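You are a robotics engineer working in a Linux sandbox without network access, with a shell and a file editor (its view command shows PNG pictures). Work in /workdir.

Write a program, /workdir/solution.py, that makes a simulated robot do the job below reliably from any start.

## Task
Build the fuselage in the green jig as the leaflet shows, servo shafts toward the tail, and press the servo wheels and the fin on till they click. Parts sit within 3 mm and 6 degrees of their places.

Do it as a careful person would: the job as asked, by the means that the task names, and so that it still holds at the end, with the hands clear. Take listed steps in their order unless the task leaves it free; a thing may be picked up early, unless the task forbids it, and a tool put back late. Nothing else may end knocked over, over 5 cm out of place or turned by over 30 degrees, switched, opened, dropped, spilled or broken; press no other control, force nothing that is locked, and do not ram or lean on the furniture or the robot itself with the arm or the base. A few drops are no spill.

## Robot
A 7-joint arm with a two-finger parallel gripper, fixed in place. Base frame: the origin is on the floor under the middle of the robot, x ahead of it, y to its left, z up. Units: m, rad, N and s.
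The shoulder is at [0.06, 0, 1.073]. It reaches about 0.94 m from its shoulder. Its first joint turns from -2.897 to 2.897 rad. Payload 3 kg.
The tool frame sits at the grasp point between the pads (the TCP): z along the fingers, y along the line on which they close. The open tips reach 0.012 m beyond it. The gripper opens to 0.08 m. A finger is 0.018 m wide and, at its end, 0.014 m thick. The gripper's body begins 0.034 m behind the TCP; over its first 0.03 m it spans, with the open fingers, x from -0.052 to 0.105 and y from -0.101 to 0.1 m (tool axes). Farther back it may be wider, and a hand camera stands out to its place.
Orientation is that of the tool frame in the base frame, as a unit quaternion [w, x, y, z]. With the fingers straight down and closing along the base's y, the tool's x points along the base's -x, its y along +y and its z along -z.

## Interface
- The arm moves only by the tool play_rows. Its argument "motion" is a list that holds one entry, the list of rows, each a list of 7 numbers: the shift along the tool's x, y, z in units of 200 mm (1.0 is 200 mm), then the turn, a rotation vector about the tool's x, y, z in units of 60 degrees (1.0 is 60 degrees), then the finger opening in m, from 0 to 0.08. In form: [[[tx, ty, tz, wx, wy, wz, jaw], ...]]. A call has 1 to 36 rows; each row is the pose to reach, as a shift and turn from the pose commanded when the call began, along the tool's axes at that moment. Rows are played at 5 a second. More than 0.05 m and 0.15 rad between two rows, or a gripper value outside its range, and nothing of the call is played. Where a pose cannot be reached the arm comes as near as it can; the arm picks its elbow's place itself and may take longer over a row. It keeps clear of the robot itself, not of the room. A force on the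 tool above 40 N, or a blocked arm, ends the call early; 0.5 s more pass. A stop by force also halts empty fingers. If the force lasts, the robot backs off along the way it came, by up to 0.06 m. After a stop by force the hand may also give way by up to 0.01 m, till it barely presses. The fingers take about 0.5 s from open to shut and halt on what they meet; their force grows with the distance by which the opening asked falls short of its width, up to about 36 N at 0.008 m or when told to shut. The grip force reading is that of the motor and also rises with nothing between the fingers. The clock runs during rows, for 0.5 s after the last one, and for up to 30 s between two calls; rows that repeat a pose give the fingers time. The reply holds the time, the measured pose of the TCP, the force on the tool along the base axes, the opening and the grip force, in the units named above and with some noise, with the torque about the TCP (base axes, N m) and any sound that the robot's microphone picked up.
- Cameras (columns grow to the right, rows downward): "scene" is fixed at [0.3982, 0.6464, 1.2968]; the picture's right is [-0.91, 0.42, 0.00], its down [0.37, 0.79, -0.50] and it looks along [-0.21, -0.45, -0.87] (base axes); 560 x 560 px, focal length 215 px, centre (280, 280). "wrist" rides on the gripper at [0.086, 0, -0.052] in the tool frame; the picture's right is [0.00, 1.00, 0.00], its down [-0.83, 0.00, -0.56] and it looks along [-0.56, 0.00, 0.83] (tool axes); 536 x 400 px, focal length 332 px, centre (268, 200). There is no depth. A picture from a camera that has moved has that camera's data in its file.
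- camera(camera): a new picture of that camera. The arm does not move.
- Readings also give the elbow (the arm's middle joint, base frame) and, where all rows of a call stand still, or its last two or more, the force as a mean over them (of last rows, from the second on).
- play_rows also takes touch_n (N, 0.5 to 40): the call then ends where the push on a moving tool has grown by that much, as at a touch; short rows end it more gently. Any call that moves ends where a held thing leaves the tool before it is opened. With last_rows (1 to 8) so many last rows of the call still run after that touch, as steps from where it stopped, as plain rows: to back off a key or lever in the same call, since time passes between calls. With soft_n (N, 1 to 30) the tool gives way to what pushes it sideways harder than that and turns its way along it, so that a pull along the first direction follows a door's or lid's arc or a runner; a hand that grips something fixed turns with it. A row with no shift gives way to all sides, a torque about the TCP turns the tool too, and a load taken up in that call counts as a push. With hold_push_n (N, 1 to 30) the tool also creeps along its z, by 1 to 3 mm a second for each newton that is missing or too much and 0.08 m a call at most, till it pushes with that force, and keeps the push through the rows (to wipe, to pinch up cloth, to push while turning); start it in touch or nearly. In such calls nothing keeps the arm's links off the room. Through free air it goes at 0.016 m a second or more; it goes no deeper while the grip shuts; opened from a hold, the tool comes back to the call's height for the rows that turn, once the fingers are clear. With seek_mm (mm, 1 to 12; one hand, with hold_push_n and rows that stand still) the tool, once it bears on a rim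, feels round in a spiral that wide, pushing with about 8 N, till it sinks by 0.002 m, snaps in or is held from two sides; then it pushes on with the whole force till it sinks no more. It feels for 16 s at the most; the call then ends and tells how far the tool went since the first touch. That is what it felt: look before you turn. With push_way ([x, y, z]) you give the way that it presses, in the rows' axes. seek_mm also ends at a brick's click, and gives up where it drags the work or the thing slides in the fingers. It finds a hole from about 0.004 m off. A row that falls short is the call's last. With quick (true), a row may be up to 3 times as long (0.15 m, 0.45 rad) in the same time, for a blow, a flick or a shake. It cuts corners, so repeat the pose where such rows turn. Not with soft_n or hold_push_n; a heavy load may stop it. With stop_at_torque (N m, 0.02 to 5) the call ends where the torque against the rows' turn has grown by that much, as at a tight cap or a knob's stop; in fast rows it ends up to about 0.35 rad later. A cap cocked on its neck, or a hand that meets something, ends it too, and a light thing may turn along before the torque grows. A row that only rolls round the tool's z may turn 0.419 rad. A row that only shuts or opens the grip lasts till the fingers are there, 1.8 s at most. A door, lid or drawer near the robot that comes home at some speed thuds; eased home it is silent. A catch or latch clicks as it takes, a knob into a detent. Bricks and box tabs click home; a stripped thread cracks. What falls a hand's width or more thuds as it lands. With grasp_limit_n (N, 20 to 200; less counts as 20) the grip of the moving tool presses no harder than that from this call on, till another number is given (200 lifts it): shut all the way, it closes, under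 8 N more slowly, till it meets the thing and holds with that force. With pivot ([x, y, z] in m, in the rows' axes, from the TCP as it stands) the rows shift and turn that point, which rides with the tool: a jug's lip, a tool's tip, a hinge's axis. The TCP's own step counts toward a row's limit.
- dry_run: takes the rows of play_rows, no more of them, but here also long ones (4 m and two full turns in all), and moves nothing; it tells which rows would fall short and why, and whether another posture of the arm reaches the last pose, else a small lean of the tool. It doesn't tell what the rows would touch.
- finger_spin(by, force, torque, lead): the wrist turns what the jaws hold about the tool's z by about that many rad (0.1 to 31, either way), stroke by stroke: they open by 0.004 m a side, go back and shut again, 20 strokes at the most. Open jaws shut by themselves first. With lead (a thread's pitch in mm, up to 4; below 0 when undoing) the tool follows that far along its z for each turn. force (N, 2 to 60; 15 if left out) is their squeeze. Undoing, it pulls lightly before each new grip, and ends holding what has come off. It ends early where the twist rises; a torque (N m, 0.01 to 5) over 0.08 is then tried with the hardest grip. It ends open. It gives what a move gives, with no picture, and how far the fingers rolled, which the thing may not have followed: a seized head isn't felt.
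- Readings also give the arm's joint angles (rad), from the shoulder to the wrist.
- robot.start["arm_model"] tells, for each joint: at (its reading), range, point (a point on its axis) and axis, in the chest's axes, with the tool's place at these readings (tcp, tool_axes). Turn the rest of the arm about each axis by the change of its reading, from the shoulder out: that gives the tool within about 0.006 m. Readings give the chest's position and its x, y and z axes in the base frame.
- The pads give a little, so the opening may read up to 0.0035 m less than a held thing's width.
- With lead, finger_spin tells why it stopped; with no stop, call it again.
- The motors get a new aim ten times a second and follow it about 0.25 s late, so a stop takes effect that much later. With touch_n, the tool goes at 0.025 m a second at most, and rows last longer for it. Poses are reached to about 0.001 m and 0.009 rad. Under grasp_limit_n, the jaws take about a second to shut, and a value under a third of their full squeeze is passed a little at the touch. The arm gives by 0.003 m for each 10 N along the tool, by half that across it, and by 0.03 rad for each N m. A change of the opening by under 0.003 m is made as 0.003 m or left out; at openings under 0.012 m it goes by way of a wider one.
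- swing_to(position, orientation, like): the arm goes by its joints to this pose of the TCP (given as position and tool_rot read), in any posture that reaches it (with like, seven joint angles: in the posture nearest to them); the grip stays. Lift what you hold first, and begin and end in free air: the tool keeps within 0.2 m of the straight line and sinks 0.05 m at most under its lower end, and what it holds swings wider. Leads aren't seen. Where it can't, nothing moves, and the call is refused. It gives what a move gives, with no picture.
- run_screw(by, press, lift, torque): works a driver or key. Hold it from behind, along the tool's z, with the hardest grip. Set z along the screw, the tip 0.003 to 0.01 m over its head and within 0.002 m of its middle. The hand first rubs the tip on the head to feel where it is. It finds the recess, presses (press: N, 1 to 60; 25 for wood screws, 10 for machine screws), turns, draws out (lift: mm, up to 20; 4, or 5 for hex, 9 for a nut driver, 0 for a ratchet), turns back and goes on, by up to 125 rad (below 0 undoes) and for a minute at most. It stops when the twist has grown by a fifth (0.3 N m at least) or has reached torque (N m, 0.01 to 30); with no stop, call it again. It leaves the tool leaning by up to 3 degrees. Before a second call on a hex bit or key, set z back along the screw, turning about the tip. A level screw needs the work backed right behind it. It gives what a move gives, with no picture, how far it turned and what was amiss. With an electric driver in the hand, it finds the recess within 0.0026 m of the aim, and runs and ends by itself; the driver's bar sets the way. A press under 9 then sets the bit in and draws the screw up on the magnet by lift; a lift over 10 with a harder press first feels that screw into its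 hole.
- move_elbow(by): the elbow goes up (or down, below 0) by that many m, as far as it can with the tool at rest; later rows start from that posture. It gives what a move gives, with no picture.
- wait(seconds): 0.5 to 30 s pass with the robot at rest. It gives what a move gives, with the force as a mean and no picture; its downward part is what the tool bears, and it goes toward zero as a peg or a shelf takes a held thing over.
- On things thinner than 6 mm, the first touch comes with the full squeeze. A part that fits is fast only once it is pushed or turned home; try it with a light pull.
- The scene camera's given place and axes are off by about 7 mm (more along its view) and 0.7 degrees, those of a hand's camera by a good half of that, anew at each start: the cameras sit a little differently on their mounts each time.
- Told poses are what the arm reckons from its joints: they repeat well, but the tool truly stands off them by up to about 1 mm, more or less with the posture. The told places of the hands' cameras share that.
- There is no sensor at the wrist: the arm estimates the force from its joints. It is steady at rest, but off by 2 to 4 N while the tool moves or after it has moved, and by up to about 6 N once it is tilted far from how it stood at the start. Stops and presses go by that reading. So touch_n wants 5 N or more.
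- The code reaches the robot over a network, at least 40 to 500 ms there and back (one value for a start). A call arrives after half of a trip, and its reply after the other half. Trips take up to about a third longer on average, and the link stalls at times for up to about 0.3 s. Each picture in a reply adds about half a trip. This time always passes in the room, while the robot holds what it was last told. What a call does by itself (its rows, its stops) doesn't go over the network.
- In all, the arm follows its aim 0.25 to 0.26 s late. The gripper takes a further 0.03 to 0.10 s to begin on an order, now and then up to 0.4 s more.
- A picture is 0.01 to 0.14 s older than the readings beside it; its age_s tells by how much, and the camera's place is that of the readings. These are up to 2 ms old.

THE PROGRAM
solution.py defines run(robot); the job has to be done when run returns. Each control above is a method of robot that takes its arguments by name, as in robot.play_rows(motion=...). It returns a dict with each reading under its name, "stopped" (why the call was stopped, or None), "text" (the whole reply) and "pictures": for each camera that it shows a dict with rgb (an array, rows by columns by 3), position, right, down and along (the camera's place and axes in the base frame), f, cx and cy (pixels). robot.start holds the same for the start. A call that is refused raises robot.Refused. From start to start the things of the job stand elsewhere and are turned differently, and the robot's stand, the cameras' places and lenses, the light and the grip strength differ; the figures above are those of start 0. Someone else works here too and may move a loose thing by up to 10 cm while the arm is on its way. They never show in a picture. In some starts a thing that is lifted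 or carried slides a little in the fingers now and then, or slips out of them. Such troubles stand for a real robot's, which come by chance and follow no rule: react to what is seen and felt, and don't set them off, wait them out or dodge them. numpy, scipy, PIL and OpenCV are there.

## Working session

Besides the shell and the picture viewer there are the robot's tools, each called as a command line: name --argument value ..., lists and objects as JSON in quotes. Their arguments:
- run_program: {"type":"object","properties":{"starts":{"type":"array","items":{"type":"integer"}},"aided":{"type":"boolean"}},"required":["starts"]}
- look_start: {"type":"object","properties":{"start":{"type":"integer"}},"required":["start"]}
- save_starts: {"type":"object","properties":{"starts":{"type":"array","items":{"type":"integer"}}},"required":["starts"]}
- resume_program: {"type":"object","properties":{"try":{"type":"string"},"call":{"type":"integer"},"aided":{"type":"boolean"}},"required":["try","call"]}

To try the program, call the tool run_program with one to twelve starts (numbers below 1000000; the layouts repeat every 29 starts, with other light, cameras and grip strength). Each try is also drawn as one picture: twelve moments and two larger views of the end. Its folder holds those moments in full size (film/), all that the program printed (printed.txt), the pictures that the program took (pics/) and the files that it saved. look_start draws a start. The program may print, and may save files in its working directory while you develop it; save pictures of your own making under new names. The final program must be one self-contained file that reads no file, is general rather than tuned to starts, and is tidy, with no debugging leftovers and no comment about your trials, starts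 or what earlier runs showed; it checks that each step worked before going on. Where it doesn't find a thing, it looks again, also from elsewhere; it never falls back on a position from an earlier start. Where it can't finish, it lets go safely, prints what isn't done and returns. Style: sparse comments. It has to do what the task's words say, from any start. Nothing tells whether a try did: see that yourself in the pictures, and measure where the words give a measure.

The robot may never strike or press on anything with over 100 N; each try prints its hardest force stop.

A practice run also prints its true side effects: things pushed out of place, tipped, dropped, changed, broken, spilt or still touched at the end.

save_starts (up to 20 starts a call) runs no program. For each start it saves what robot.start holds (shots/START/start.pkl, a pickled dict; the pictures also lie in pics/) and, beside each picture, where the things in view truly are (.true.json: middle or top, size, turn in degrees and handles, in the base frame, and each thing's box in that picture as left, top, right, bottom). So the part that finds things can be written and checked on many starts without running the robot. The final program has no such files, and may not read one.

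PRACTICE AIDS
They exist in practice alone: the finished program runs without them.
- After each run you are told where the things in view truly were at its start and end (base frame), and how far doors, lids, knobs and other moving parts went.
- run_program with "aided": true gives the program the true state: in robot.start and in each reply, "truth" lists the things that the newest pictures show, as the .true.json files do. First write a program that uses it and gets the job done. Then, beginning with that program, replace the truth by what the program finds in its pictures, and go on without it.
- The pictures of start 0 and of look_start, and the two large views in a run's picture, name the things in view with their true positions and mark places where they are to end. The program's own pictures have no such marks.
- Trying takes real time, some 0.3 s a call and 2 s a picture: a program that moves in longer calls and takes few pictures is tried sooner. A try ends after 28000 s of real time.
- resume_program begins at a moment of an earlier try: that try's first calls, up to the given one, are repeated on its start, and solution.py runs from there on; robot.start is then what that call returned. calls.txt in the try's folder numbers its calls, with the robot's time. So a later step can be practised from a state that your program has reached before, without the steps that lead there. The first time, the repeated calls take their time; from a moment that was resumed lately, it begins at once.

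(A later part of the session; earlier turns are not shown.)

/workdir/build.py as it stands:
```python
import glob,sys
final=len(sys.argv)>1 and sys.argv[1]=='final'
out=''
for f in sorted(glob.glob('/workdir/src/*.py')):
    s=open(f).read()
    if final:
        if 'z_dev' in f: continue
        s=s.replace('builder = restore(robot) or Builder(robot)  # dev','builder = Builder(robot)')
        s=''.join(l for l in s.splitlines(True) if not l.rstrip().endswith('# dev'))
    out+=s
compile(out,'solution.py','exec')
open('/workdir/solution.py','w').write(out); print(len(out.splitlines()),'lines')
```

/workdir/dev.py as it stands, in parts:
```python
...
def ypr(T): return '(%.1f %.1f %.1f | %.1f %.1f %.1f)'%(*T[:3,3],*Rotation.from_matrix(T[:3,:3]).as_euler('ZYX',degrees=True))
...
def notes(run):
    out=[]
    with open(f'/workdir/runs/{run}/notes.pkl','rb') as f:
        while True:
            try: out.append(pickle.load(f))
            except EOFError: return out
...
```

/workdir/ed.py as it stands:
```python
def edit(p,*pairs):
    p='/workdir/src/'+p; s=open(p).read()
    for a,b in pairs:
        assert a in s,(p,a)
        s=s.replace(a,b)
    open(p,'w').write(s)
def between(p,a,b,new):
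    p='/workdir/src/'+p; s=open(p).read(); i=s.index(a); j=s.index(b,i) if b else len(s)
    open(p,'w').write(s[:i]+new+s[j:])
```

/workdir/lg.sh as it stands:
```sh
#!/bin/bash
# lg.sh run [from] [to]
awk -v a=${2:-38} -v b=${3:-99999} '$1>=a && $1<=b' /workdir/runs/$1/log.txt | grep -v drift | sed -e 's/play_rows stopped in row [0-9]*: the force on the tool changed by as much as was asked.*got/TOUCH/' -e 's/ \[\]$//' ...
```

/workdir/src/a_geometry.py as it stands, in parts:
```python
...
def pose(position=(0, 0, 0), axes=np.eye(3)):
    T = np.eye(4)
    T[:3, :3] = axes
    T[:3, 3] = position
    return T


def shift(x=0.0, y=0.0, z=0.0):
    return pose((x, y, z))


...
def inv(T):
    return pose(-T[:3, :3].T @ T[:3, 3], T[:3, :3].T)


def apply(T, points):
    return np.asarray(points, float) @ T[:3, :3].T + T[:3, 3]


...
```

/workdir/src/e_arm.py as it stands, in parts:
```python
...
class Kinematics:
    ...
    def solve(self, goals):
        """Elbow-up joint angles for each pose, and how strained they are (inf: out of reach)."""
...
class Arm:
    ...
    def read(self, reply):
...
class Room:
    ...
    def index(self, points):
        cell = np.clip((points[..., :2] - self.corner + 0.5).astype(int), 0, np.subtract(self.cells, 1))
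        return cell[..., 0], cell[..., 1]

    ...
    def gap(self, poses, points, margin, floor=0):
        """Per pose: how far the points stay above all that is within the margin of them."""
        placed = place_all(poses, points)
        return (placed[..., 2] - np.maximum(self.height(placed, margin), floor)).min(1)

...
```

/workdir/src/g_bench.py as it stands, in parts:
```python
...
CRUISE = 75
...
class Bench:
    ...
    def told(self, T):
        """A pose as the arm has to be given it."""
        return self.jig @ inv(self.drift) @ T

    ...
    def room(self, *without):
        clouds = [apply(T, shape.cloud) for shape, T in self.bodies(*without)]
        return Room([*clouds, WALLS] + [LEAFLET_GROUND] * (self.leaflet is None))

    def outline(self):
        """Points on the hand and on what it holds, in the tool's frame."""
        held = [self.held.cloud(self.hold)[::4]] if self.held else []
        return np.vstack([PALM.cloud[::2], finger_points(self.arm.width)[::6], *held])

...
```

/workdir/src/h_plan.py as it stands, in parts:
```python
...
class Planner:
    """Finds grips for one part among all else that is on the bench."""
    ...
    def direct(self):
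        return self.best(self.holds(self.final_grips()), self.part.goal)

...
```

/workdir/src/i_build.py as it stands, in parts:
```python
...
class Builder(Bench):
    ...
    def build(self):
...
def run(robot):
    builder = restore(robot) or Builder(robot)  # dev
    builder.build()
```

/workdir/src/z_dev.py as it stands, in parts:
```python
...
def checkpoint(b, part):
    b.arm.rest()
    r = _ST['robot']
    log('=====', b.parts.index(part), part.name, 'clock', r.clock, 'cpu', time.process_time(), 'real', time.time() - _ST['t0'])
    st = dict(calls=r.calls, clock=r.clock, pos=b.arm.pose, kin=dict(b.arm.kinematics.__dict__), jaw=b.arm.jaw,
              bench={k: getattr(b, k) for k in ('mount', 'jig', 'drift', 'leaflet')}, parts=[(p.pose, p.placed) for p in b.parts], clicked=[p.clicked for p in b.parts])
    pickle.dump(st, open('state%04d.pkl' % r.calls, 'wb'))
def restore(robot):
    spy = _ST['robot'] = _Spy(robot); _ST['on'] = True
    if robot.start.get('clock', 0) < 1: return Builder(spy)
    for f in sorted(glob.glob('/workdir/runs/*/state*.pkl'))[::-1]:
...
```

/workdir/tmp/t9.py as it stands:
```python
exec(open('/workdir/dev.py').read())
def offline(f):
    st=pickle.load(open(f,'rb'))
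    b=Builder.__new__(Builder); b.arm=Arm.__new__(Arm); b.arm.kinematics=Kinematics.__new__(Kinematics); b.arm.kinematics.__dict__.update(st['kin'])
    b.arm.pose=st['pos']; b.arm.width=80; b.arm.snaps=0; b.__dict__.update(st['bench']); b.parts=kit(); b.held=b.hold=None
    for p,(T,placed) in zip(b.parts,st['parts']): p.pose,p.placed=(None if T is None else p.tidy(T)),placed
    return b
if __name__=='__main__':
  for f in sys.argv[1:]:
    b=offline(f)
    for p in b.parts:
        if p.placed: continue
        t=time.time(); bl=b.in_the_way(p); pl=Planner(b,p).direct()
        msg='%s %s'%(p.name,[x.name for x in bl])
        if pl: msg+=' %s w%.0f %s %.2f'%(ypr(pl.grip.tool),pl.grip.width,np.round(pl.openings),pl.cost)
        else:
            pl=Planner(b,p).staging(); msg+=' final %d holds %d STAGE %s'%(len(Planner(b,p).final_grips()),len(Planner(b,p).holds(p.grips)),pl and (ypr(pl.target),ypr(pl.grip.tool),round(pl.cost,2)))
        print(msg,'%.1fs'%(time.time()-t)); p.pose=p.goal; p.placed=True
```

View /workdir/tmp/a.png

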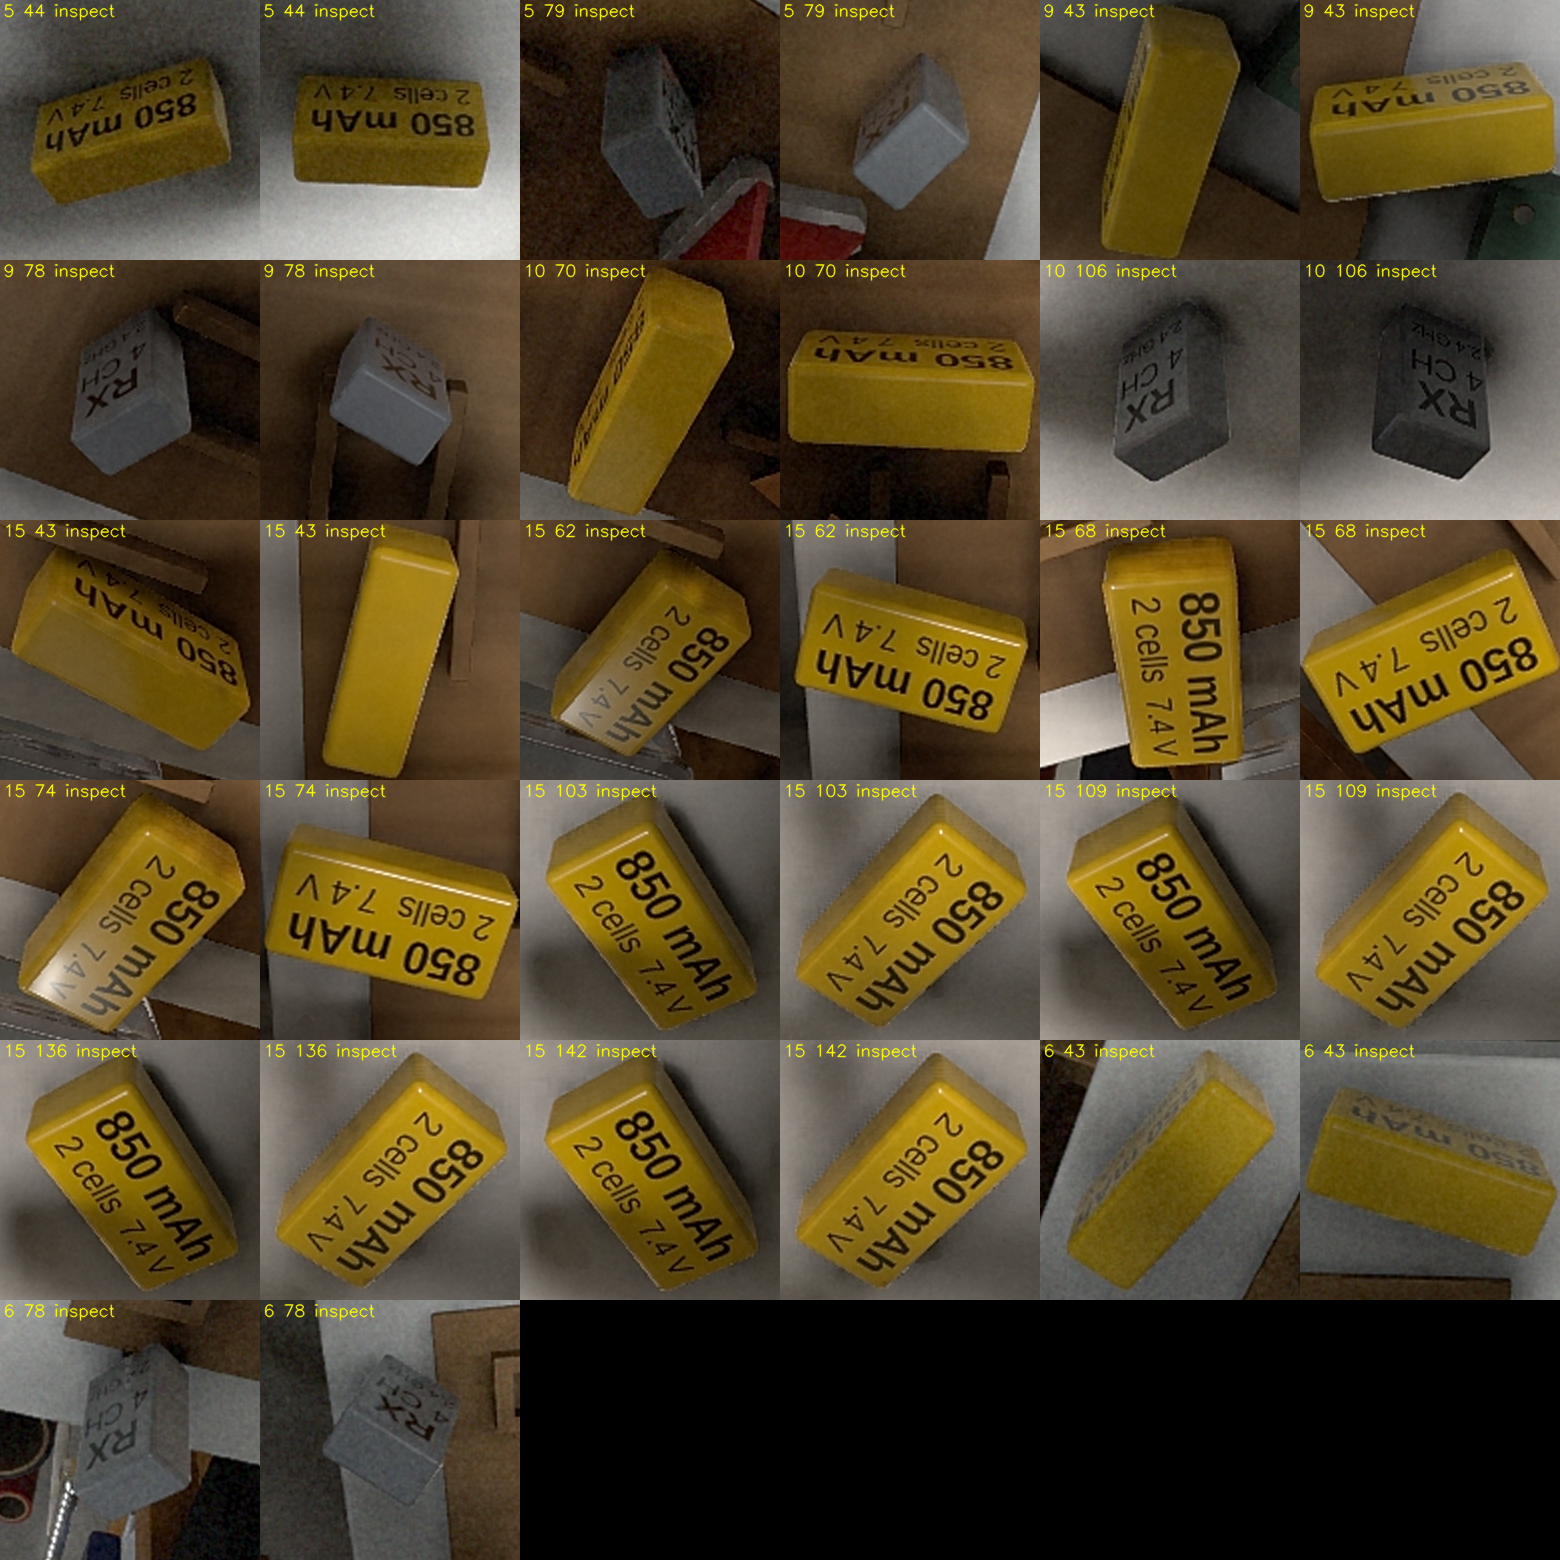

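```bash
cd /workdir && cat > tmp/t13.py <<'EOF'
__name__='x'
exec(open('/workdir/tmp/t9.py').read())
b=offline('runs/015_start9/state0372.pkl'); n=[n for n in notes('015_start9') if n['call']==365][0]
print('robot',apply(inv(b.jig),[0,0,0]).round(),'tool',ypr(n['tool']))
p=b.parts[9]; pl=Planner(b,p).direct(); g=p.pose@pl.twin@pl.grip.tool; print(ypr(g))
K=b.arm.kinematics
q,s=K.solve(b.told(np.array([n['tool'],shift(z=30)@g,shift(z=100)@g]))); print(q.round(2),s,K.limits)
print(b.told(g)[:3,3], b.told(n['tool'])[:3,3])
b=offline('runs/015_start5/state0707.pkl'); n=[n for n in notes('015_start5') if n['call']==700][0]
print('robot',apply(inv(b.jig),[0,0,0]).round(),'tool',ypr(n['tool']),'leaflet',ypr(b.leaflet))
p=b.parts[16]; pl=Planner(b,p).direct(); g=p.pose@pl.twin@pl.grip.tool; print(ypr(g))
K=b.arm.kinematics
for T in (n['tool'],shift(z=30)@g):
    P=np.array([shift(z=h)@T for h in range(0,400,36)])
    q,s=K.solve(b.told(P)); print(np.c_[q.round(2),s.round(1),b.room().gap(P,b.outline(),15,CRUISE).round()])
EOF
python3 tmp/t13.py; ./lg.sh 015_start5 698 707; sed -n 700,707p runs/015_start5/calls.txt
```

```text
robot [ 382. -504. -740.] tool (467.7 -176.6 114.8 | -76.9 -32.1 -179.9)
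(478.7 -204.4 26.8 | -33.6 16.6 -170.7)
[[-0.2  -0.03  0.    2.75 -0.27  0.96 -0.21]
 [-0.24  0.05 -0.02  2.94  1.99  0.24 -3.18]
 [-0.08 -0.47 -0.32  3.24  0.69  0.17 -2.01]] [0.04143881 1.58498322        inf] [[-2.86234 -1.72788 -2.86234  0.10472 -2.86234 -0.57596 -3.64774]
 [ 2.86234  1.72788  2.86234  3.03687  2.86234  3.12414  2.07694]]
[300.49883942 -96.8378543  766.83556202] [328.3 -85.9 854.8]
robot [ 282. -603. -741.] tool (439.5 180.2 122.9 | -33.9 -12.4 -179.6) leaflet (112.5 186.0 0.0 | -10.1 0.0 -29.0)
(434.9 178.2 15.6 | 105.7 0.1 -180.0)
[[ 7.00e-01  9.60e-01 -5.00e-02  1.11e+00 -1.70e-01  1.17e+00 -1.01e+00
   0.00e+00  1.70e+01]
 [ 7.00e-01  9.10e-01 -4.00e-02  1.10e+00 -1.70e-01  1.23e+00 -1.02e+00
   0.00e+00  5.30e+01]
 [ 7.00e-01  8.70e-01 -4.00e-02  1.08e+00 -1.70e-01  1.29e+00 -1.03e+00
   0.00e+00  8.90e+01]
 [ 7.00e-01  8.50e-01 -4.00e-02  1.03e+00 -1.70e-01  1.36e+00 -1.05e+00
   0.00e+00  1.25e+02]
 [ 7.00e-01  8.40e-01 -4.00e-02  9.60e-01 -1.70e-01  1.44e+00 -1.06e+00
   1.00e-01  1.61e+02]
 [ 7.00e-01  8.40e-01 -4.00e-02  8.60e-01 -1.70e-01  1.54e+00 -1.07e+00
   3.00e-01  1.97e+02]
 [ 7.00e-01  9.00e-01 -4.00e-02  6.70e-01 -1.70e-01  1.67e+00 -1.10e+00
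   7.00e-01  2.33e+02]
 [ 7.10e-01  1.00e+00 -8.00e-02  5.50e-01 -1.40e-01  1.85e+00 -1.13e+00
        inf  2.69e+02]
 [ 7.00e-01  1.14e+00 -1.10e-01  5.50e-01 -1.10e-01  2.03e+00 -1.16e+00
        inf  3.05e+02]
 [ 7.00e-01  1.14e+00 -1.50e-01  5.50e-01 -8.00e-02  2.19e+00 -1.19e+00
        inf  3.41e+02]
 [ 6.70e-01  1.23e+00 -2.20e-01  5.50e-01 -3.00e-02  2.60e+00 -1.22e+00
        inf  3.77e+02]
 [ 3.70e-01  1.86e+00 -1.82e+00  5.50e-01  6.60e-01  3.66e+00 -2.11e+00
        inf  4.13e+02]]
[[  0.64   1.01  -0.     1.25  -0.     0.89  -3.56   0.9  -41.  ]
 [  0.64   0.94  -0.     1.27  -0.     0.93  -3.56   0.9   -5.  ]
 [  0.64   0.88  -0.     1.28  -0.     0.98  -3.56   0.9   31.  ]
 [  0.64   0.83  -0.     1.28  -0.     1.04  -3.56   0.9   67.  ]
 [  0.64   0.78  -0.     1.26  -0.     1.1   -3.56   0.9  103.  ]
 [  0.64   0.75  -0.     1.23  -0.     1.17  -3.56   0.9  139.  ]
 [  0.64   0.72  -0.     1.18  -0.     1.24  -3.56   0.9  175.  ]
 [  0.64   0.71  -0.     1.11  -0.     1.32  -3.56   0.9  211.  ]
 [  0.64   0.71  -0.     1.01  -0.     1.42  -3.56   0.9  247.  ]
 [  0.64   0.74  -0.     0.88  -0.     1.53  -3.56   1.1  283.  ]
 [  0.64   0.84  -0.     0.61  -0.     1.7   -3.56   1.6  319.  ]
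 [  0.64   0.95   0.     0.55  -0.     1.89  -3.56    inf 355.  ]]
700 find hatch (434.9 178.2 5.1|105.7 .1 0) .53 .57
700 plan (0 0 10.5|0 0 180.0) 65 (79.00 79.00) 2.78
705 TROUBLE no free way for the arm
707 ===== 16 hatch clock 1094.20 cpu 67.27 real 942.68
700 1083.6 s camera
701 1085.6 s play_rows
702 1086.9 s play_rows
703 1088.6 s play_rows
704 1089.7 s play_rows
705 1091.4 s play_rows
706 1093.2 s play_rows
707 1094.2 s wait
```

```bash
cd /workdir && python3 - <<'EOF'
from ed import *
edit('z_dev.py',("    pickle.dump(st, open('state%04d.pkl' % r.calls, 'wb'))\n","    pickle.dump(st, open('state%04d.pkl' % r.calls, 'wb'))\n    if os.path.exists('/workdir/STOP') and eval(open('/workdir/STOP').read(), dict(i=b.parts.index(part), c=r.calls)): raise _Stop\nclass _Stop(BaseException): pass\n"))
edit('i_build.py',("    builder.build()\n","    if dev_build(builder): return  # dev\n    builder.build()\n"))
open('/workdir/src/z_dev.py','a').write('''def dev_build(b):
    try: b.build()
    except _Stop: pass
    return True
''')
EOF
echo True > STOP; python3 build.py; ls runs/01[234]*/state00*.pkl | head -20
```

```text
2013 lines
runs/012_start12/state0037.pkl
runs/012_start12/state0074.pkl
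runs/012_start14/state0037.pkl
runs/012_start14/state0055.pkl
runs/012_start14/state0064.pkl
runs/012_start14/state0072.pkl
runs/012_start2/state0037.pkl
runs/012_start2/state0072.pkl
runs/012_start4/state0037.pkl
runs/012_start4/state0072.pkl
runs/013_start12/state0037.pkl
runs/013_start12/state0072.pkl
runs/013_start21/state0036.pkl
runs/013_start21/state0062.pkl
runs/013_start21/state0098.pkl
runs/013_start4/state0037.pkl
runs/013_start4/state0072.pkl
```

run_program --starts '[7,11,17,18,19,23,24,25,26,27,28,14]' --aided true

```text
start 7: the program ran to its end; ended at 66 s after 37 calls; force stops 0; side effects: none; picture: runs/016_start7/film.png
truly, at the start (base frame, m): forked former middle [0.292, 0.641, 0.781], turned 45.0 degrees; firewall middle [0.371, 0.562, 0.772], turned 45.0 degrees; low former middle [0.45, 0.483, 0.768], turned 45.0 degrees; window former middle [0.53, 0.404, 0.781], turned 45.0 degrees; nose hatch middle [0.624, 0.341, 0.754], turned -45.0 degrees; wing dowel middle [0.433, 0.181, 0.759], turned 45.0 degrees; wing dowel middle [0.461, 0.21, 0.759], turned 45.0 degrees; fuselage side middle [0.171, 0.334, 0.779], turned -45.0 degrees; fuselage side middle [0.203, 0.366, 0.779], turned -45.0 degrees; tail boom middle [0.225, 0.502, 0.77], turned -60.0 degrees; tailplane middle [0.388, 0.106, 0.754], turned 43.0 degrees; micro servo middle [0.502, 0.137, 0.756], turned -129.0 degrees; micro servo middle [0.469, -0.012, 0.756], turned -103.0 degrees; small battery middle [0.653, 0.06, 0.76], turned -159.0 degrees; receiver middle [0.819, 0.383, 0.761], turned -40.0 degrees; servo plate middle [0.569, 0.221, 0.757], turned 129.0 degrees
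truly, at the end (base frame, m): forked former middle [0.292, 0.641, 0.781], turned 45.0 degrees; firewall middle [0.371, 0.562, 0.772], turned 45.0 degrees; low former middle [0.45, 0.483, 0.768], turned 45.0 degrees; window former middle [0.53, 0.404, 0.781], turned 45.0 degrees; nose hatch middle [0.624, 0.341, 0.754], turned -45.0 degrees; wing dowel middle [0.433, 0.181, 0.759], turned 45.0 degrees; wing dowel middle [0.461, 0.21, 0.759], turned 45.0 degrees; fuselage side middle [0.171, 0.334, 0.779], turned -45.0 degrees; fuselage side middle [0.203, 0.366, 0.779], turned -45.0 degrees; tail boom middle [0.225, 0.502, 0.77], turned -60.0 degrees; tailplane middle [0.388, 0.106, 0.754], turned 43.0 degrees; micro servo middle [0.502, 0.137, 0.756], turned -129.0 degrees; micro servo middle [0.469, -0.012, 0.756], turned -103.0 degrees; small battery middle [0.653, 0.06, 0.76], turned -159.0 degrees; receiver middle [0.819, 0.383, 0.761], turned -40.0 degrees; servo plate middle [0.569, 0.221, 0.757], turned 129.0 degrees

start 11: the program ran to its end; ended at 70 s after 37 calls; force stops 0; side effects: none; picture: runs/016_start11/film.png
truly, at the start (base frame, m): forked former middle [0.221, 0.783, 0.781], turned 45.0 degrees; firewall middle [0.301, 0.704, 0.772], turned 45.0 degrees; low former middle [0.38, 0.624, 0.768], turned 45.0 degrees; window former middle [0.459, 0.545, 0.781], turned 45.0 degrees; nose hatch middle [0.714, 0.573, 0.754], turned 4.0 degrees; wing dowel middle [0.362, 0.323, 0.759], turned 45.0 degrees; wing dowel middle [0.391, 0.351, 0.759], turned 45.0 degrees; fuselage side middle [0.1, 0.475, 0.779], turned -45.0 degrees; fuselage side middle [0.132, 0.507, 0.779], turned -45.0 degrees; tail boom middle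 [0.171, 0.624, 0.77], turned 127.0 degrees; tailplane middle [0.296, 0.28, 0.754], turned 41.0 degrees; micro servo middle [0.437, 0.118, 0.756], turned -88.0 degrees; small battery middle [0.497, 0.308, 0.756], turned -142.0 degrees; receiver middle [0.421, 0.256, 0.748], turned 80.0 degrees; servo plate middle [0.627, 0.287, 0.755], turned -80.0 degrees; servo wheel middle [0.519, 0.247, 0.748], turned -58.0 degrees
truly, at the end (base frame, m): forked former middle [0.221, 0.783, 0.781], turned 45.0 degrees; firewall middle [0.301, 0.704, 0.772], turned 45.0 degrees; low former middle [0.38, 0.624, 0.768], turned 45.0 degrees; window former middle [0.459, 0.545, 0.781], turned 45.0 degrees; nose hatch middle [0.714, 0.573, 0.754], turned 4.0 degrees; wing dowel middle [0.391, 0.351, 0.759], turned 45.0 degrees; fuselage side middle [0.1, 0.475, 0.779], turned -45.0 degrees; fuselage side middle [0.132, 0.507, 0.779], turned -45.0 degrees; tail boom middle [0.171, 0.624, 0.77], turned 127.0 degrees; micro servo middle [0.537, 0.583, 0.756], turned 173.0 degrees; small battery middle [0.497, 0.308, 0.756], turned -142.0 degrees; servo plate middle [0.627, 0.287, 0.755], turned -80.0 degrees; tail fin middle [0.666, 0.352, 0.785], turned -45.0 degrees; fuselage leaflet middle [0.502, 0.816, 0.873], turned -42.0 degrees

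start 17: the program ran to its end; ended at 70 s after 36 calls; force stops 0; side effects: none; picture: runs/016_start17/film.png
truly, at the start (base frame, m): forked former middle [0.571, -0.292, 0.781], turned -45.0 degrees; firewall middle [0.492, -0.371, 0.772], turned -45.0 degrees; low former middle [0.412, -0.45, 0.768], turned -45.0 degrees; window former middle [0.333, -0.53, 0.781], turned -45.0 degrees; nose hatch middle [0.202, -0.823, 0.754], turned -115.0 degrees; wing dowel middle [0.111, -0.433, 0.759], turned -45.0 degrees; wing dowel middle [0.139, -0.461, 0.759], turned -45.0 degrees; fuselage side middle [0.251, -0.162, 0.777], turned -135.0 degrees; fuselage side middle [0.278, -0.196, 0.777], turned -135.0 degrees; tail boom middle [0.373, -0.225, 0.764], turned 26.0 degrees; tailplane middle [0.065, -0.387, 0.754], turned -45.0 degrees; micro servo middle [0.029, -0.494, 0.746], turned -68.0 degrees; micro servo middle [0.016, -0.644, 0.76], turned -26.0 degrees; small battery middle [0.068, -0.545, 0.759], turned 43.0 degrees; receiver middle [-0.044, -0.465, 0.748], turned 50.0 degrees; servo plate middle [0.107, -0.623, 0.749], turned 106.0 degrees
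truly, at the end (base frame, m): forked former middle [0.571, -0.292, 0.781], turned -45.0 degrees; firewall middle [0.492, -0.371, 0.772], turned -45.0 degrees; low former middle [0.412, -0.45, 0.768], turned -45.0 degrees; window former middle [0.333, -0.53, 0.781], turned -45.0 degrees; nose hatch middle [0.202, -0.823, 0.754], turned -115.0 degrees; wing dowel middle [0.111, -0.433, 0.759], turned -45.0 degrees; wing dowel middle [0.139, -0.461, 0.759], turned -45.0 degrees; fuselage side middle [0.251, -0.162, 0.777], turned -135.0 degrees; fuselage side middle [0.278, -0.196, 0.777], turned -135.0 degrees; tail boom middle [0.373, -0.225, 0.764], turned 26.0 degrees; tailplane middle [0.065, -0.387, 0.754], turned -45.0 degrees; micro servo middle [0.029, -0.494, 0.746], turned -68.0 degrees; micro servo middle [0.016, -0.644, 0.76], turned -26.0 degrees; small battery middle [0.068, -0.545, 0.759], turned 43.0 degrees; receiver middle [-0.044, -0.465, 0.748], turned 50.0 degrees; servo plate middle [0.107, -0.623, 0.749], turned 106.0 degrees

start 18: the program ran to its end; ended at 76 s after 36 calls; force stops 0; side effects: none; picture: runs/016_start18/film.png
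truly, at the start (base frame, m): forked former middle [0.61, 0.347, 0.781], turned 0.0 degrees; firewall middle [0.61, 0.235, 0.772], turned 0.0 degrees; low former middle [0.61, 0.123, 0.768], turned 0.0 degrees; window former middle [0.61, 0.011, 0.781], turned 0.0 degrees; nose hatch middle [0.616, -0.131, 0.754], turned -125.0 degrees; wing dowel middle [0.385, -0.078, 0.759], turned 0.0 degrees; wing dowel middle [0.425, -0.078, 0.759], turned 0.0 degrees; fuselage side middle [0.307, 0.215, 0.779], turned -90.0 degrees; fuselage side middle [0.352, 0.215, 0.779], turned -90.0 degrees; tail boom middle [0.407, 0.217, 0.772], turned -90.0 degrees; tailplane middle [0.314, -0.091, 0.754], turned 0.0 degrees; micro servo middle [0.41, -0.354, 0.746], turned 38.0 degrees; micro servo middle [0.535, -0.346, 0.756], turned 156.0 degrees; small battery middle [0.693, 0.084, 0.756], turned 105.0 degrees; receiver middle [0.409, -0.166, 0.761], turned 47.0 degrees; servo plate middle [0.741, -0.24, 0.741], turned 110.0 degrees
truly, at the end (base frame, m): forked former middle [0.61, 0.347, 0.781], turned 0.0 degrees; firewall middle [0.61, 0.235, 0.772], turned 0.0 degrees; low former middle [0.61, 0.123, 0.768], turned 0.0 degrees; window former middle [0.61, 0.011, 0.781], turned 0.0 degrees; nose hatch middle [0.616, -0.131, 0.754], turned -125.0 degrees; wing dowel middle [0.385, -0.078, 0.759], turned 0.0 degrees; wing dowel middle [0.425, -0.078, 0.759], turned 0.0 degrees; fuselage side middle [0.307, 0.215, 0.779], turned -90.0 degrees; fuselage side middle [0.352, 0.215, 0.779], turned -90.0 degrees; tail boom middle [0.407, 0.217, 0.772], turned -90.0 degrees; tailplane middle [0.314, -0.091, 0.754], turned 0.0 degrees; micro servo middle [0.41, -0.354, 0.746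], turned 38.0 degrees; micro servo middle [0.535, -0.346, 0.756], turned 156.0 degrees; small battery middle [0.693, 0.084, 0.756], turned 105.0 degrees; receiver middle [0.409, -0.166, 0.761], turned 47.0 degrees; servo plate middle [0.741, -0.24, 0.741], turned 110.0 degrees

start 19: the program ran to its end; ended at 69 s after 37 calls; force stops 0; side effects: none; picture: runs/016_start19/film.png
truly, at the start (base frame, m): forked former middle [0.151, 0.783, 0.781], turned 45.0 degrees; firewall middle [0.23, 0.704, 0.772], turned 45.0 degrees; low former middle [0.309, 0.624, 0.768], turned 45.0 degrees; window former middle [0.388, 0.545, 0.781], turned 45.0 degrees; nose hatch middle [0.628, 0.59, 0.754], turned 119.0 degrees; wing dowel middle [0.292, 0.323, 0.759], turned 45.0 degrees; wing dowel middle [0.32, 0.351, 0.759], turned 45.0 degrees; fuselage side middle [0.002, 0.452, 0.773], turned -44.0 degrees; fuselage side middle [0.024, 0.517, 0.777], turned -49.0 degrees; tail boom middle [0.099, 0.547, 0.772], turned -45.0 degrees; tailplane middle [0.256, 0.272, 0.754], turned 48.0 degrees; micro servo middle [0.587, 0.262, 0.76], turned -13.0 degrees; small battery middle [0.421, 0.297, 0.756], turned 40.0 degrees; receiver middle [0.545, 0.436, 0.748], turned -173.0 degrees; servo plate middle [0.27, 0.256, 0.757], turned 123.0 degrees; servo wheel middle [0.456, 0.245, 0.748], turned -40.0 degrees
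truly, at the end (base frame, m): forked former middle [0.151, 0.783, 0.781], turned 45.0 degrees; firewall middle [0.23, 0.704, 0.772], turned 45.0 degrees; low former middle [0.309, 0.624, 0.768], turned 45.0 degrees; window former middle [0.388, 0.545, 0.781], turned 45.0 degrees; nose hatch middle [0.628, 0.59, 0.754], turned 119.0 degrees; wing dowel middle [0.32, 0.351, 0.759], turned 45.0 degrees; fuselage side middle [0.002, 0.452, 0.773], turned -44.0 degrees; fuselage side middle [0.024, 0.517, 0.777], turned -49.0 degrees; tail boom middle [0.099, 0.547, 0.772], turned -45.0 degrees; tailplane middle [0.256, 0.272, 0.754], turned 48.0 degrees; micro servo middle [0.587, 0.262, 0.76], turned -13.0 degrees; small battery middle [0.421, 0.297, 0.756], turned 40.0 degrees; receiver middle [0.545, 0.436, 0.748], turned -173.0 degrees; servo plate middle [0.27, 0.256, 0.757], turned 123.0 degrees; tail fin middle [0.595, 0.352, 0.785], turned -45.0 degrees; fuselage leaflet middle [0.399, 0.772, 0.873], turned -41.0 degrees
truly, parts that move: vice jaw slides from 0 (shut) to 80 (open) mm: 0 at the start, 0 to 0 on the way, 0 at the end

start 23: the program ran to its end; ended at 77 s after 37 calls; force stops 0; side effects: none; picture: runs/016_start23/film.png
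truly, at the start (base frame, m): forked former middle [0.61, 0.347, 0.781], turned 0.0 degrees; firewall middle [0.61, 0.235, 0.772], turned 0.0 degrees; low former middle [0.61, 0.123, 0.768], turned 0.0 degrees; window former middle [0.61, 0.011, 0.781], turned 0.0 degrees; nose hatch middle [0.784, -0.192, 0.754], turned 71.0 degrees; wing dowel middle [0.385, -0.078, 0.759], turned 0.0 degrees; wing dowel middle [0.425, -0.078, 0.759], turned 0.0 degrees; fuselage side middle [0.288, 0.177, 0.775], turned -92.0 degrees; fuselage side middle [0.352, 0.215, 0.779], turned -90.0 degrees; tail boom middle [0.407, 0.217, 0.772], turned -90.0 degrees; tailplane middle [0.31, -0.094, 0.754], turned 2.0 degrees; micro servo middle [0.438, 0.002, 0.756], turned 38.0 degrees; micro servo middle [0.412, -0.156, 0.756], turned 10.0 degrees; small battery middle [0.463, -0.311, 0.76], turned 59.0 degrees; receiver middle [0.813, -0.284, 0.761], turned -34.0 degrees; servo plate middle [0.541, -0.225, 0.751], turned 13.0 degrees
truly, at the end (base frame, m): forked former middle [0.61, 0.347, 0.781], turned 0.0 degrees; firewall middle [0.61, 0.235, 0.772], turned 0.0 degrees; low former middle [0.61, 0.123, 0.768], turned 0.0 degrees; window former middle [0.61, 0.011, 0.781], turned 0.0 degrees; nose hatch middle [0.784, -0.192, 0.754], turned 71.0 degrees; wing dowel middle [0.385, -0.078, 0.759], turned 0.0 degrees; wing dowel middle [0.425, -0.078, 0.759], turned 0.0 degrees; fuselage side middle [0.288, 0.177, 0.775], turned -92.0 degrees; fuselage side middle [0.352, 0.215, 0.779], turned -90.0 degrees; tail boom middle [0.407, 0.217, 0.772], turned -90.0 degrees; tailplane middle [0.31, -0.094, 0.754], turned 2.0 degrees; micro servo middle [0.438, 0.002, 0.756],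 turned 38.0 degrees; micro servo middle [0.412, -0.156, 0.756], turned 10.0 degrees; small battery middle [0.463, -0.311, 0.76], turned 59.0 degrees; receiver middle [0.813, -0.284, 0.761], turned -34.0 degrees; servo plate middle [0.541, -0.225, 0.751], turned 13.0 degrees

start 24: the program ran to its end; ended at 74 s after 37 calls; force stops 0; side effects: none; picture: runs/016_start24/film.png
truly, at the start (base frame, m): forked former middle [0.327, 0.677, 0.781], turned 45.0 degrees; firewall middle [0.406, 0.598, 0.772], turned 45.0 degrees; low former middle [0.486, 0.519, 0.768], turned 45.0 degrees; window former middle [0.565, 0.439, 0.781], turned 45.0 degrees; nose hatch middle [0.736, 0.401, 0.754], turned -146.0 degrees; wing dowel middle [0.468, 0.217, 0.759], turned 45.0 degrees; wing dowel middle [0.497, 0.245, 0.759], turned 45.0 degrees; fuselage side middle [0.206, 0.369, 0.779], turned -45.0 degrees; fuselage side middle [0.248, 0.357, 0.777], turned -46.0 degrees; tail boom middle [0.212, 0.612, 0.766], turned 105.0 degrees; tailplane middle [0.437, 0.157, 0.754], turned 48.0 degrees; micro servo middle [0.74, 0.136, 0.76], turned 110.0 degrees; micro servo middle [0.644, 0.158, 0.76], turned 158.0 degrees; small battery middle [0.556, 0.156, 0.758], turned 92.0 degrees; receiver middle [0.557, 0.006, 0.753], turned -74.0 degrees; servo plate middle [0.838, 0.339, 0.741], turned -85.0 degrees
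truly, at the end (base frame, m): forked former middle [0.327, 0.677, 0.781], turned 45.0 degrees; firewall middle [0.406, 0.598, 0.772], turned 45.0 degrees; low former middle [0.486, 0.519, 0.768], turned 45.0 degrees; window former middle [0.565, 0.439, 0.781], turned 45.0 degrees; nose hatch middle [0.736, 0.401, 0.754], turned -146.0 degrees; wing dowel middle [0.468, 0.217, 0.759], turned 45.0 degrees; wing dowel middle [0.497, 0.245, 0.759], turned 45.0 degrees; fuselage side middle [0.206, 0.369, 0.779], turned -45.0 degrees; fuselage side middle [0.248, 0.357, 0.777], turned -46.0 degrees; tail boom middle [0.212, 0.612, 0.766], turned 105.0 degrees; tailplane middle [0.437, 0.157, 0.754], turned 48.0 degrees; micro servo middle [0.74, 0.136, 0.76], turned 110.0 degrees; micro servo middle [0.644, 0.158, 0.76], turned 158.0 degrees; small battery middle [0.556, 0.156, 0.758], turned 92.0 degrees; receiver middle [0.557, 0.006, 0.753], turned -74.0 degrees; servo plate middle [0.838, 0.339, 0.741], turned -85.0 degrees

start 25: the program ran to its end; ended at 63 s after 37 calls; force stops 0; side effects: none; picture: runs/016_start25/film.png
truly, at the start (base frame, m): forked former middle [0.221, 0.783, 0.781], turned 45.0 degrees; firewall middle [0.301, 0.704, 0.772], turned 45.0 degrees; low former middle [0.38, 0.624, 0.768], turned 45.0 degrees; window former middle [0.459, 0.545, 0.781], turned 45.0 degrees; nose hatch middle [0.728, 0.572, 0.754], turned -3.0 degrees; wing dowel middle [0.362, 0.323, 0.759], turned 45.0 degrees; wing dowel middle [0.391, 0.351, 0.759], turned 45.0 degrees; fuselage side middle [0.1, 0.475, 0.779], turned -45.0 degrees; fuselage side middle [0.132, 0.507, 0.779], turned -45.0 degrees; tail boom middle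 [0.284, 0.529, 0.773], turned -47.0 degrees; tailplane middle [0.295, 0.278, 0.754], turned 44.0 degrees; micro servo middle [0.465, 0.062, 0.756], turned -146.0 degrees; micro servo middle [0.457, 0.115, 0.756], turned 149.0 degrees; small battery middle [0.529, 0.277, 0.76], turned 133.0 degrees; receiver middle [0.642, 0.222, 0.761], turned -122.0 degrees; servo plate middle [0.426, 0.189, 0.752], turned 58.0 degrees
truly, at the end (base frame, m): forked former middle [0.221, 0.783, 0.781], turned 45.0 degrees; firewall middle [0.301, 0.704, 0.772], turned 45.0 degrees; low former middle [0.38, 0.624, 0.768], turned 45.0 degrees; window former middle [0.459, 0.545, 0.781], turned 45.0 degrees; nose hatch middle [0.728, 0.572, 0.754], turned -3.0 degrees; fuselage side middle [0.1, 0.475, 0.779], turned -45.0 degrees; fuselage side middle [0.132, 0.507, 0.779], turned -45.0 degrees; tail boom middle [0.284, 0.529, 0.773], turned -47.0 degrees; receiver middle [0.642, 0.222, 0.761], turned -122.0 degrees; tail fin middle [0.666, 0.352, 0.785], turned -45.0 degrees; fuselage leaflet middle [0.431, 0.821, 0.873], turned -36.0 degrees

start 26: the program ran to its end; ended at 72 s after 36 calls; force stops 0; side effects: none; picture: runs/016_start26/film.png
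truly, at the start (base frame, m): forked former middle [0.327, 0.677, 0.781], turned 45.0 degrees; firewall middle [0.406, 0.598, 0.772], turned 45.0 degrees; low former middle [0.486, 0.519, 0.768], turned 45.0 degrees; window former middle [0.565, 0.439, 0.781], turned 45.0 degrees; nose hatch middle [0.68, 0.378, 0.754], turned 39.0 degrees; wing dowel middle [0.468, 0.217, 0.759], turned 45.0 degrees; wing dowel middle [0.497, 0.245, 0.759], turned 45.0 degrees; fuselage side middle [0.206, 0.369, 0.779], turned -45.0 degrees; fuselage side middle [0.238, 0.401, 0.779], turned -45.0 degrees; tail boom middle [0.204, 0.513, 0.771], turned -43.0 degrees; tailplane middle [0.43, 0.149, 0.754], turned 50.0 degrees; micro servo middle [0.763, 0.128, 0.756], turned 15.0 degrees; micro servo middle [0.681, 0.145, 0.76], turned -11.0 degrees; small battery middle [0.558, 0.163, 0.756], turned -153.0 degrees; receiver middle [0.731, 0.293, 0.765], turned 145.0 degrees; servo plate middle [0.822, 0.418, 0.741], turned -73.0 degrees
truly, at the end (base frame, m): forked former middle [0.327, 0.677, 0.781], turned 45.0 degrees; firewall middle [0.406, 0.598, 0.772], turned 45.0 degrees; low former middle [0.486, 0.519, 0.768], turned 45.0 degrees; window former middle [0.565, 0.439, 0.781], turned 45.0 degrees; nose hatch middle [0.68, 0.378, 0.754], turned 39.0 degrees; fuselage side middle [0.206, 0.369, 0.779], turned -45.0 degrees; fuselage side middle [0.238, 0.401, 0.779], turned -45.0 degrees; tail boom middle [0.204, 0.513, 0.771], turned -43.0 degrees; tailplane middle [0.43, 0.149, 0.754], turned 50.0 degrees; micro servo middle [0.763, 0.128, 0.756], turned 15.0 degrees; small battery middle [0.558, 0.163, 0.756], turned -153.0 degrees; receiver middle [0.731,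 0.293, 0.765], turned 145.0 degrees; servo plate middle [0.822, 0.418, 0.741], turned -73.0 degrees; tail fin middle [0.772, 0.246, 0.785], turned -45.0 degrees
truly, parts that move: vice jaw slides from 0 (shut) to 80 (open) mm: 0 at the start, 0 to 0 on the way, 0 at the end

start 27: the program ran to its end; ended at 68 s after 37 calls; force stops 0; side effects: none; picture: runs/016_start27/film.png
truly, at the start (base frame, m): forked former middle [0.257, 0.677, 0.781], turned 45.0 degrees; firewall middle [0.336, 0.598, 0.772], turned 45.0 degrees; low former middle [0.415, 0.518, 0.768], turned 45.0 degrees; window former middle [0.494, 0.439, 0.781], turned 45.0 degrees; nose hatch middle [0.598, 0.329, 0.754], turned -130.0 degrees; wing dowel middle [0.398, 0.217, 0.759], turned 45.0 degrees; wing dowel middle [0.426, 0.245, 0.759], turned 45.0 degrees; fuselage side middle [0.136, 0.369, 0.779], turned -45.0 degrees; fuselage side middle [0.168, 0.401, 0.779], turned -45.0 degrees; tail boom middle [0.205, 0.441, 0.772], turned -45.0 degrees; tailplane middle [0.363, 0.158, 0.754], turned 51.0 degrees; micro servo middle [0.213, 0.239, 0.756], turned 140.0 degrees; micro servo middle [0.554, -0.01, 0.756], turned -86.0 degrees; small battery middle [0.709, 0.158, 0.759], turned -101.0 degrees; receiver middle [0.606, 0.157, 0.765], turned 9.0 degrees; servo plate middle [0.793, 0.404, 0.741], turned -178.0 degrees
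truly, at the end (base frame, m): forked former middle [0.257, 0.677, 0.781], turned 45.0 degrees; firewall middle [0.336, 0.598, 0.772], turned 45.0 degrees; low former middle [0.415, 0.518, 0.768], turned 45.0 degrees; window former middle [0.494, 0.439, 0.781], turned 45.0 degrees; nose hatch middle [0.598, 0.329, 0.754], turned -130.0 degrees; wing dowel middle [0.426, 0.245, 0.759], turned 45.0 degrees; fuselage side middle [0.136, 0.369, 0.779], turned -45.0 degrees; fuselage side middle [0.168, 0.401, 0.779], turned -45.0 degrees; tail boom middle [0.205, 0.441, 0.772], turned -45.0 degrees; tailplane middle [0.363, 0.158, 0.754], turned 51.0 degrees; micro servo middle [0.213, 0.239, 0.756], turned 140.0 degrees; micro servo middle [0.554, -0.01, 0.756], turned -86.0 degrees; small battery middle [0.709, 0.158, 0.759], turned -101.0 degrees; receiver middle [0.606, 0.157, 0.765], turned 9.0 degrees; servo plate middle [0.793, 0.404, 0.741], turned -178.0 degrees; tail fin middle [0.701, 0.246, 0.785], turned -45.0 degrees
truly, parts that move: vice jaw slides from 0 (shut) to 80 (open) mm: 0 at the start, 0 to 0 on the way, 0 at the end

start 28: the program ran to its end; ended at 70 s after 37 calls; force stops 0; side effects: none; picture: runs/016_start28/film.png
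truly, at the start (base frame, m): forked former middle [0.221, 0.712, 0.781], turned 45.0 degrees; firewall middle [0.3, 0.633, 0.772], turned 45.0 degrees; low former middle [0.379, 0.554, 0.768], turned 45.0 degrees; window former middle [0.459, 0.475, 0.781], turned 45.0 degrees; nose hatch middle [0.756, 0.371, 0.754], turned -17.0 degrees; wing dowel middle [0.362, 0.252, 0.759], turned 45.0 degrees; wing dowel middle [0.391, 0.281, 0.759], turned 45.0 degrees; fuselage side middle [0.06, 0.409, 0.775], turned -40.0 degrees; fuselage side middle [0.132, 0.436, 0.779], turned -45.0 degrees; tail boom middle [0.17, 0.477, 0.772], turned -45.0 degrees; tailplane middle [0.317, 0.207, 0.754], turned 45.0 degrees; micro servo middle [0.383, 0.112, 0.756], turned 33.0 degrees; micro servo middle [0.667, 0.229, 0.76], turned -33.0 degrees; small battery middle [0.562, 0.37, 0.756], turned -94.0 degrees; receiver middle [0.761, 0.253, 0.748], turned 57.0 degrees; servo plate middle [0.586, 0.25, 0.753], turned -36.0 degrees
truly, at the end (base frame, m): forked former middle [0.221, 0.712, 0.781], turned 45.0 degrees; firewall middle [0.3, 0.633, 0.772], turned 45.0 degrees; low former middle [0.379, 0.554, 0.768], turned 45.0 degrees; window former middle [0.459, 0.475, 0.781], turned 45.0 degrees; nose hatch middle [0.756, 0.371, 0.754], turned -17.0 degrees; wing dowel middle [0.362, 0.252, 0.759], turned 45.0 degrees; wing dowel middle [0.391, 0.281, 0.759], turned 45.0 degrees; fuselage side middle [0.06, 0.409, 0.775], turned -40.0 degrees; fuselage side middle [0.132, 0.436, 0.779], turned -45.0 degrees; tail boom middle [0.17, 0.477, 0.772], turned -45.0 degrees; tailplane middle [0.317, 0.207, 0.754], turned 45.0 degrees; micro servo middle [0.383, 0.112, 0.756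], turned 33.0 degrees; micro servo middle [0.667, 0.229, 0.76], turned -33.0 degrees; small battery middle [0.562, 0.37, 0.756], turned -94.0 degrees; receiver middle [0.761, 0.253, 0.748], turned 57.0 degrees; servo plate middle [0.586, 0.25, 0.753], turned -36.0 degrees

start 14: the program ran to its end; ended at 69 s after 37 calls; force stops 0; side effects: none; picture: runs/016_start14/film.png
truly, at the start (base frame, m): forked former middle [0.327, 0.677, 0.781], turned 45.0 degrees; firewall middle [0.406, 0.598, 0.772], turned 45.0 degrees; low former middle [0.486, 0.519, 0.768], turned 45.0 degrees; window former middle [0.565, 0.439, 0.781], turned 45.0 degrees; nose hatch middle [0.689, 0.336, 0.754], turned -61.0 degrees; wing dowel middle [0.468, 0.217, 0.759], turned 45.0 degrees; wing dowel middle [0.497, 0.245, 0.759], turned 45.0 degrees; fuselage side middle [0.22, 0.319, 0.773], turned -41.0 degrees; fuselage side middle [0.261, 0.416, 0.777], turned -40.0 degrees; tail boom middle [0.349, 0.467, 0.773], turned 133.0 degrees; tailplane middle [0.422, 0.15, 0.754], turned 49.0 degrees; micro servo middle [0.677, 0.239, 0.76], turned 77.0 degrees; micro servo middle [0.502, 0.046, 0.756], turned 58.0 degrees; small battery middle [0.66, 0.13, 0.76], turned 144.0 degrees; receiver middle [0.548, 0.149, 0.761], turned -124.0 degrees; servo plate middle [0.856, 0.263, 0.744], turned 102.0 degrees
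truly, at the end (base frame, m): forked former middle [0.327, 0.677, 0.781], turned 45.0 degrees; firewall middle [0.406, 0.598, 0.772], turned 45.0 degrees; low former middle [0.486, 0.519, 0.768], turned 45.0 degrees; window former middle [0.565, 0.439, 0.781], turned 45.0 degrees; nose hatch middle [0.689, 0.336, 0.754], turned -61.0 degrees; wing dowel middle [0.468, 0.217, 0.759], turned 45.0 degrees; wing dowel middle [0.497, 0.245, 0.759], turned 45.0 degrees; fuselage side middle [0.22, 0.319, 0.773], turned -41.0 degrees; fuselage side middle [0.261, 0.416, 0.777], turned -40.0 degrees; tail boom middle [0.349, 0.467, 0.773], turned 133.0 degrees; tailplane middle [0.422, 0.15, 0.754], turned 49.0 degrees; micro servo middle [0.677, 0.239, 0.76], turned 77.0 degrees; micro servo middle [0.502, 0.046, 0.756], turned 58.0 degrees; small battery middle [0.66, 0.13, 0.76], turned 144.0 degrees; receiver middle [0.548, 0.149, 0.761], turned -124.0 degrees; servo plate middle [0.856, 0.263, 0.744], turned 102.0 degrees
```

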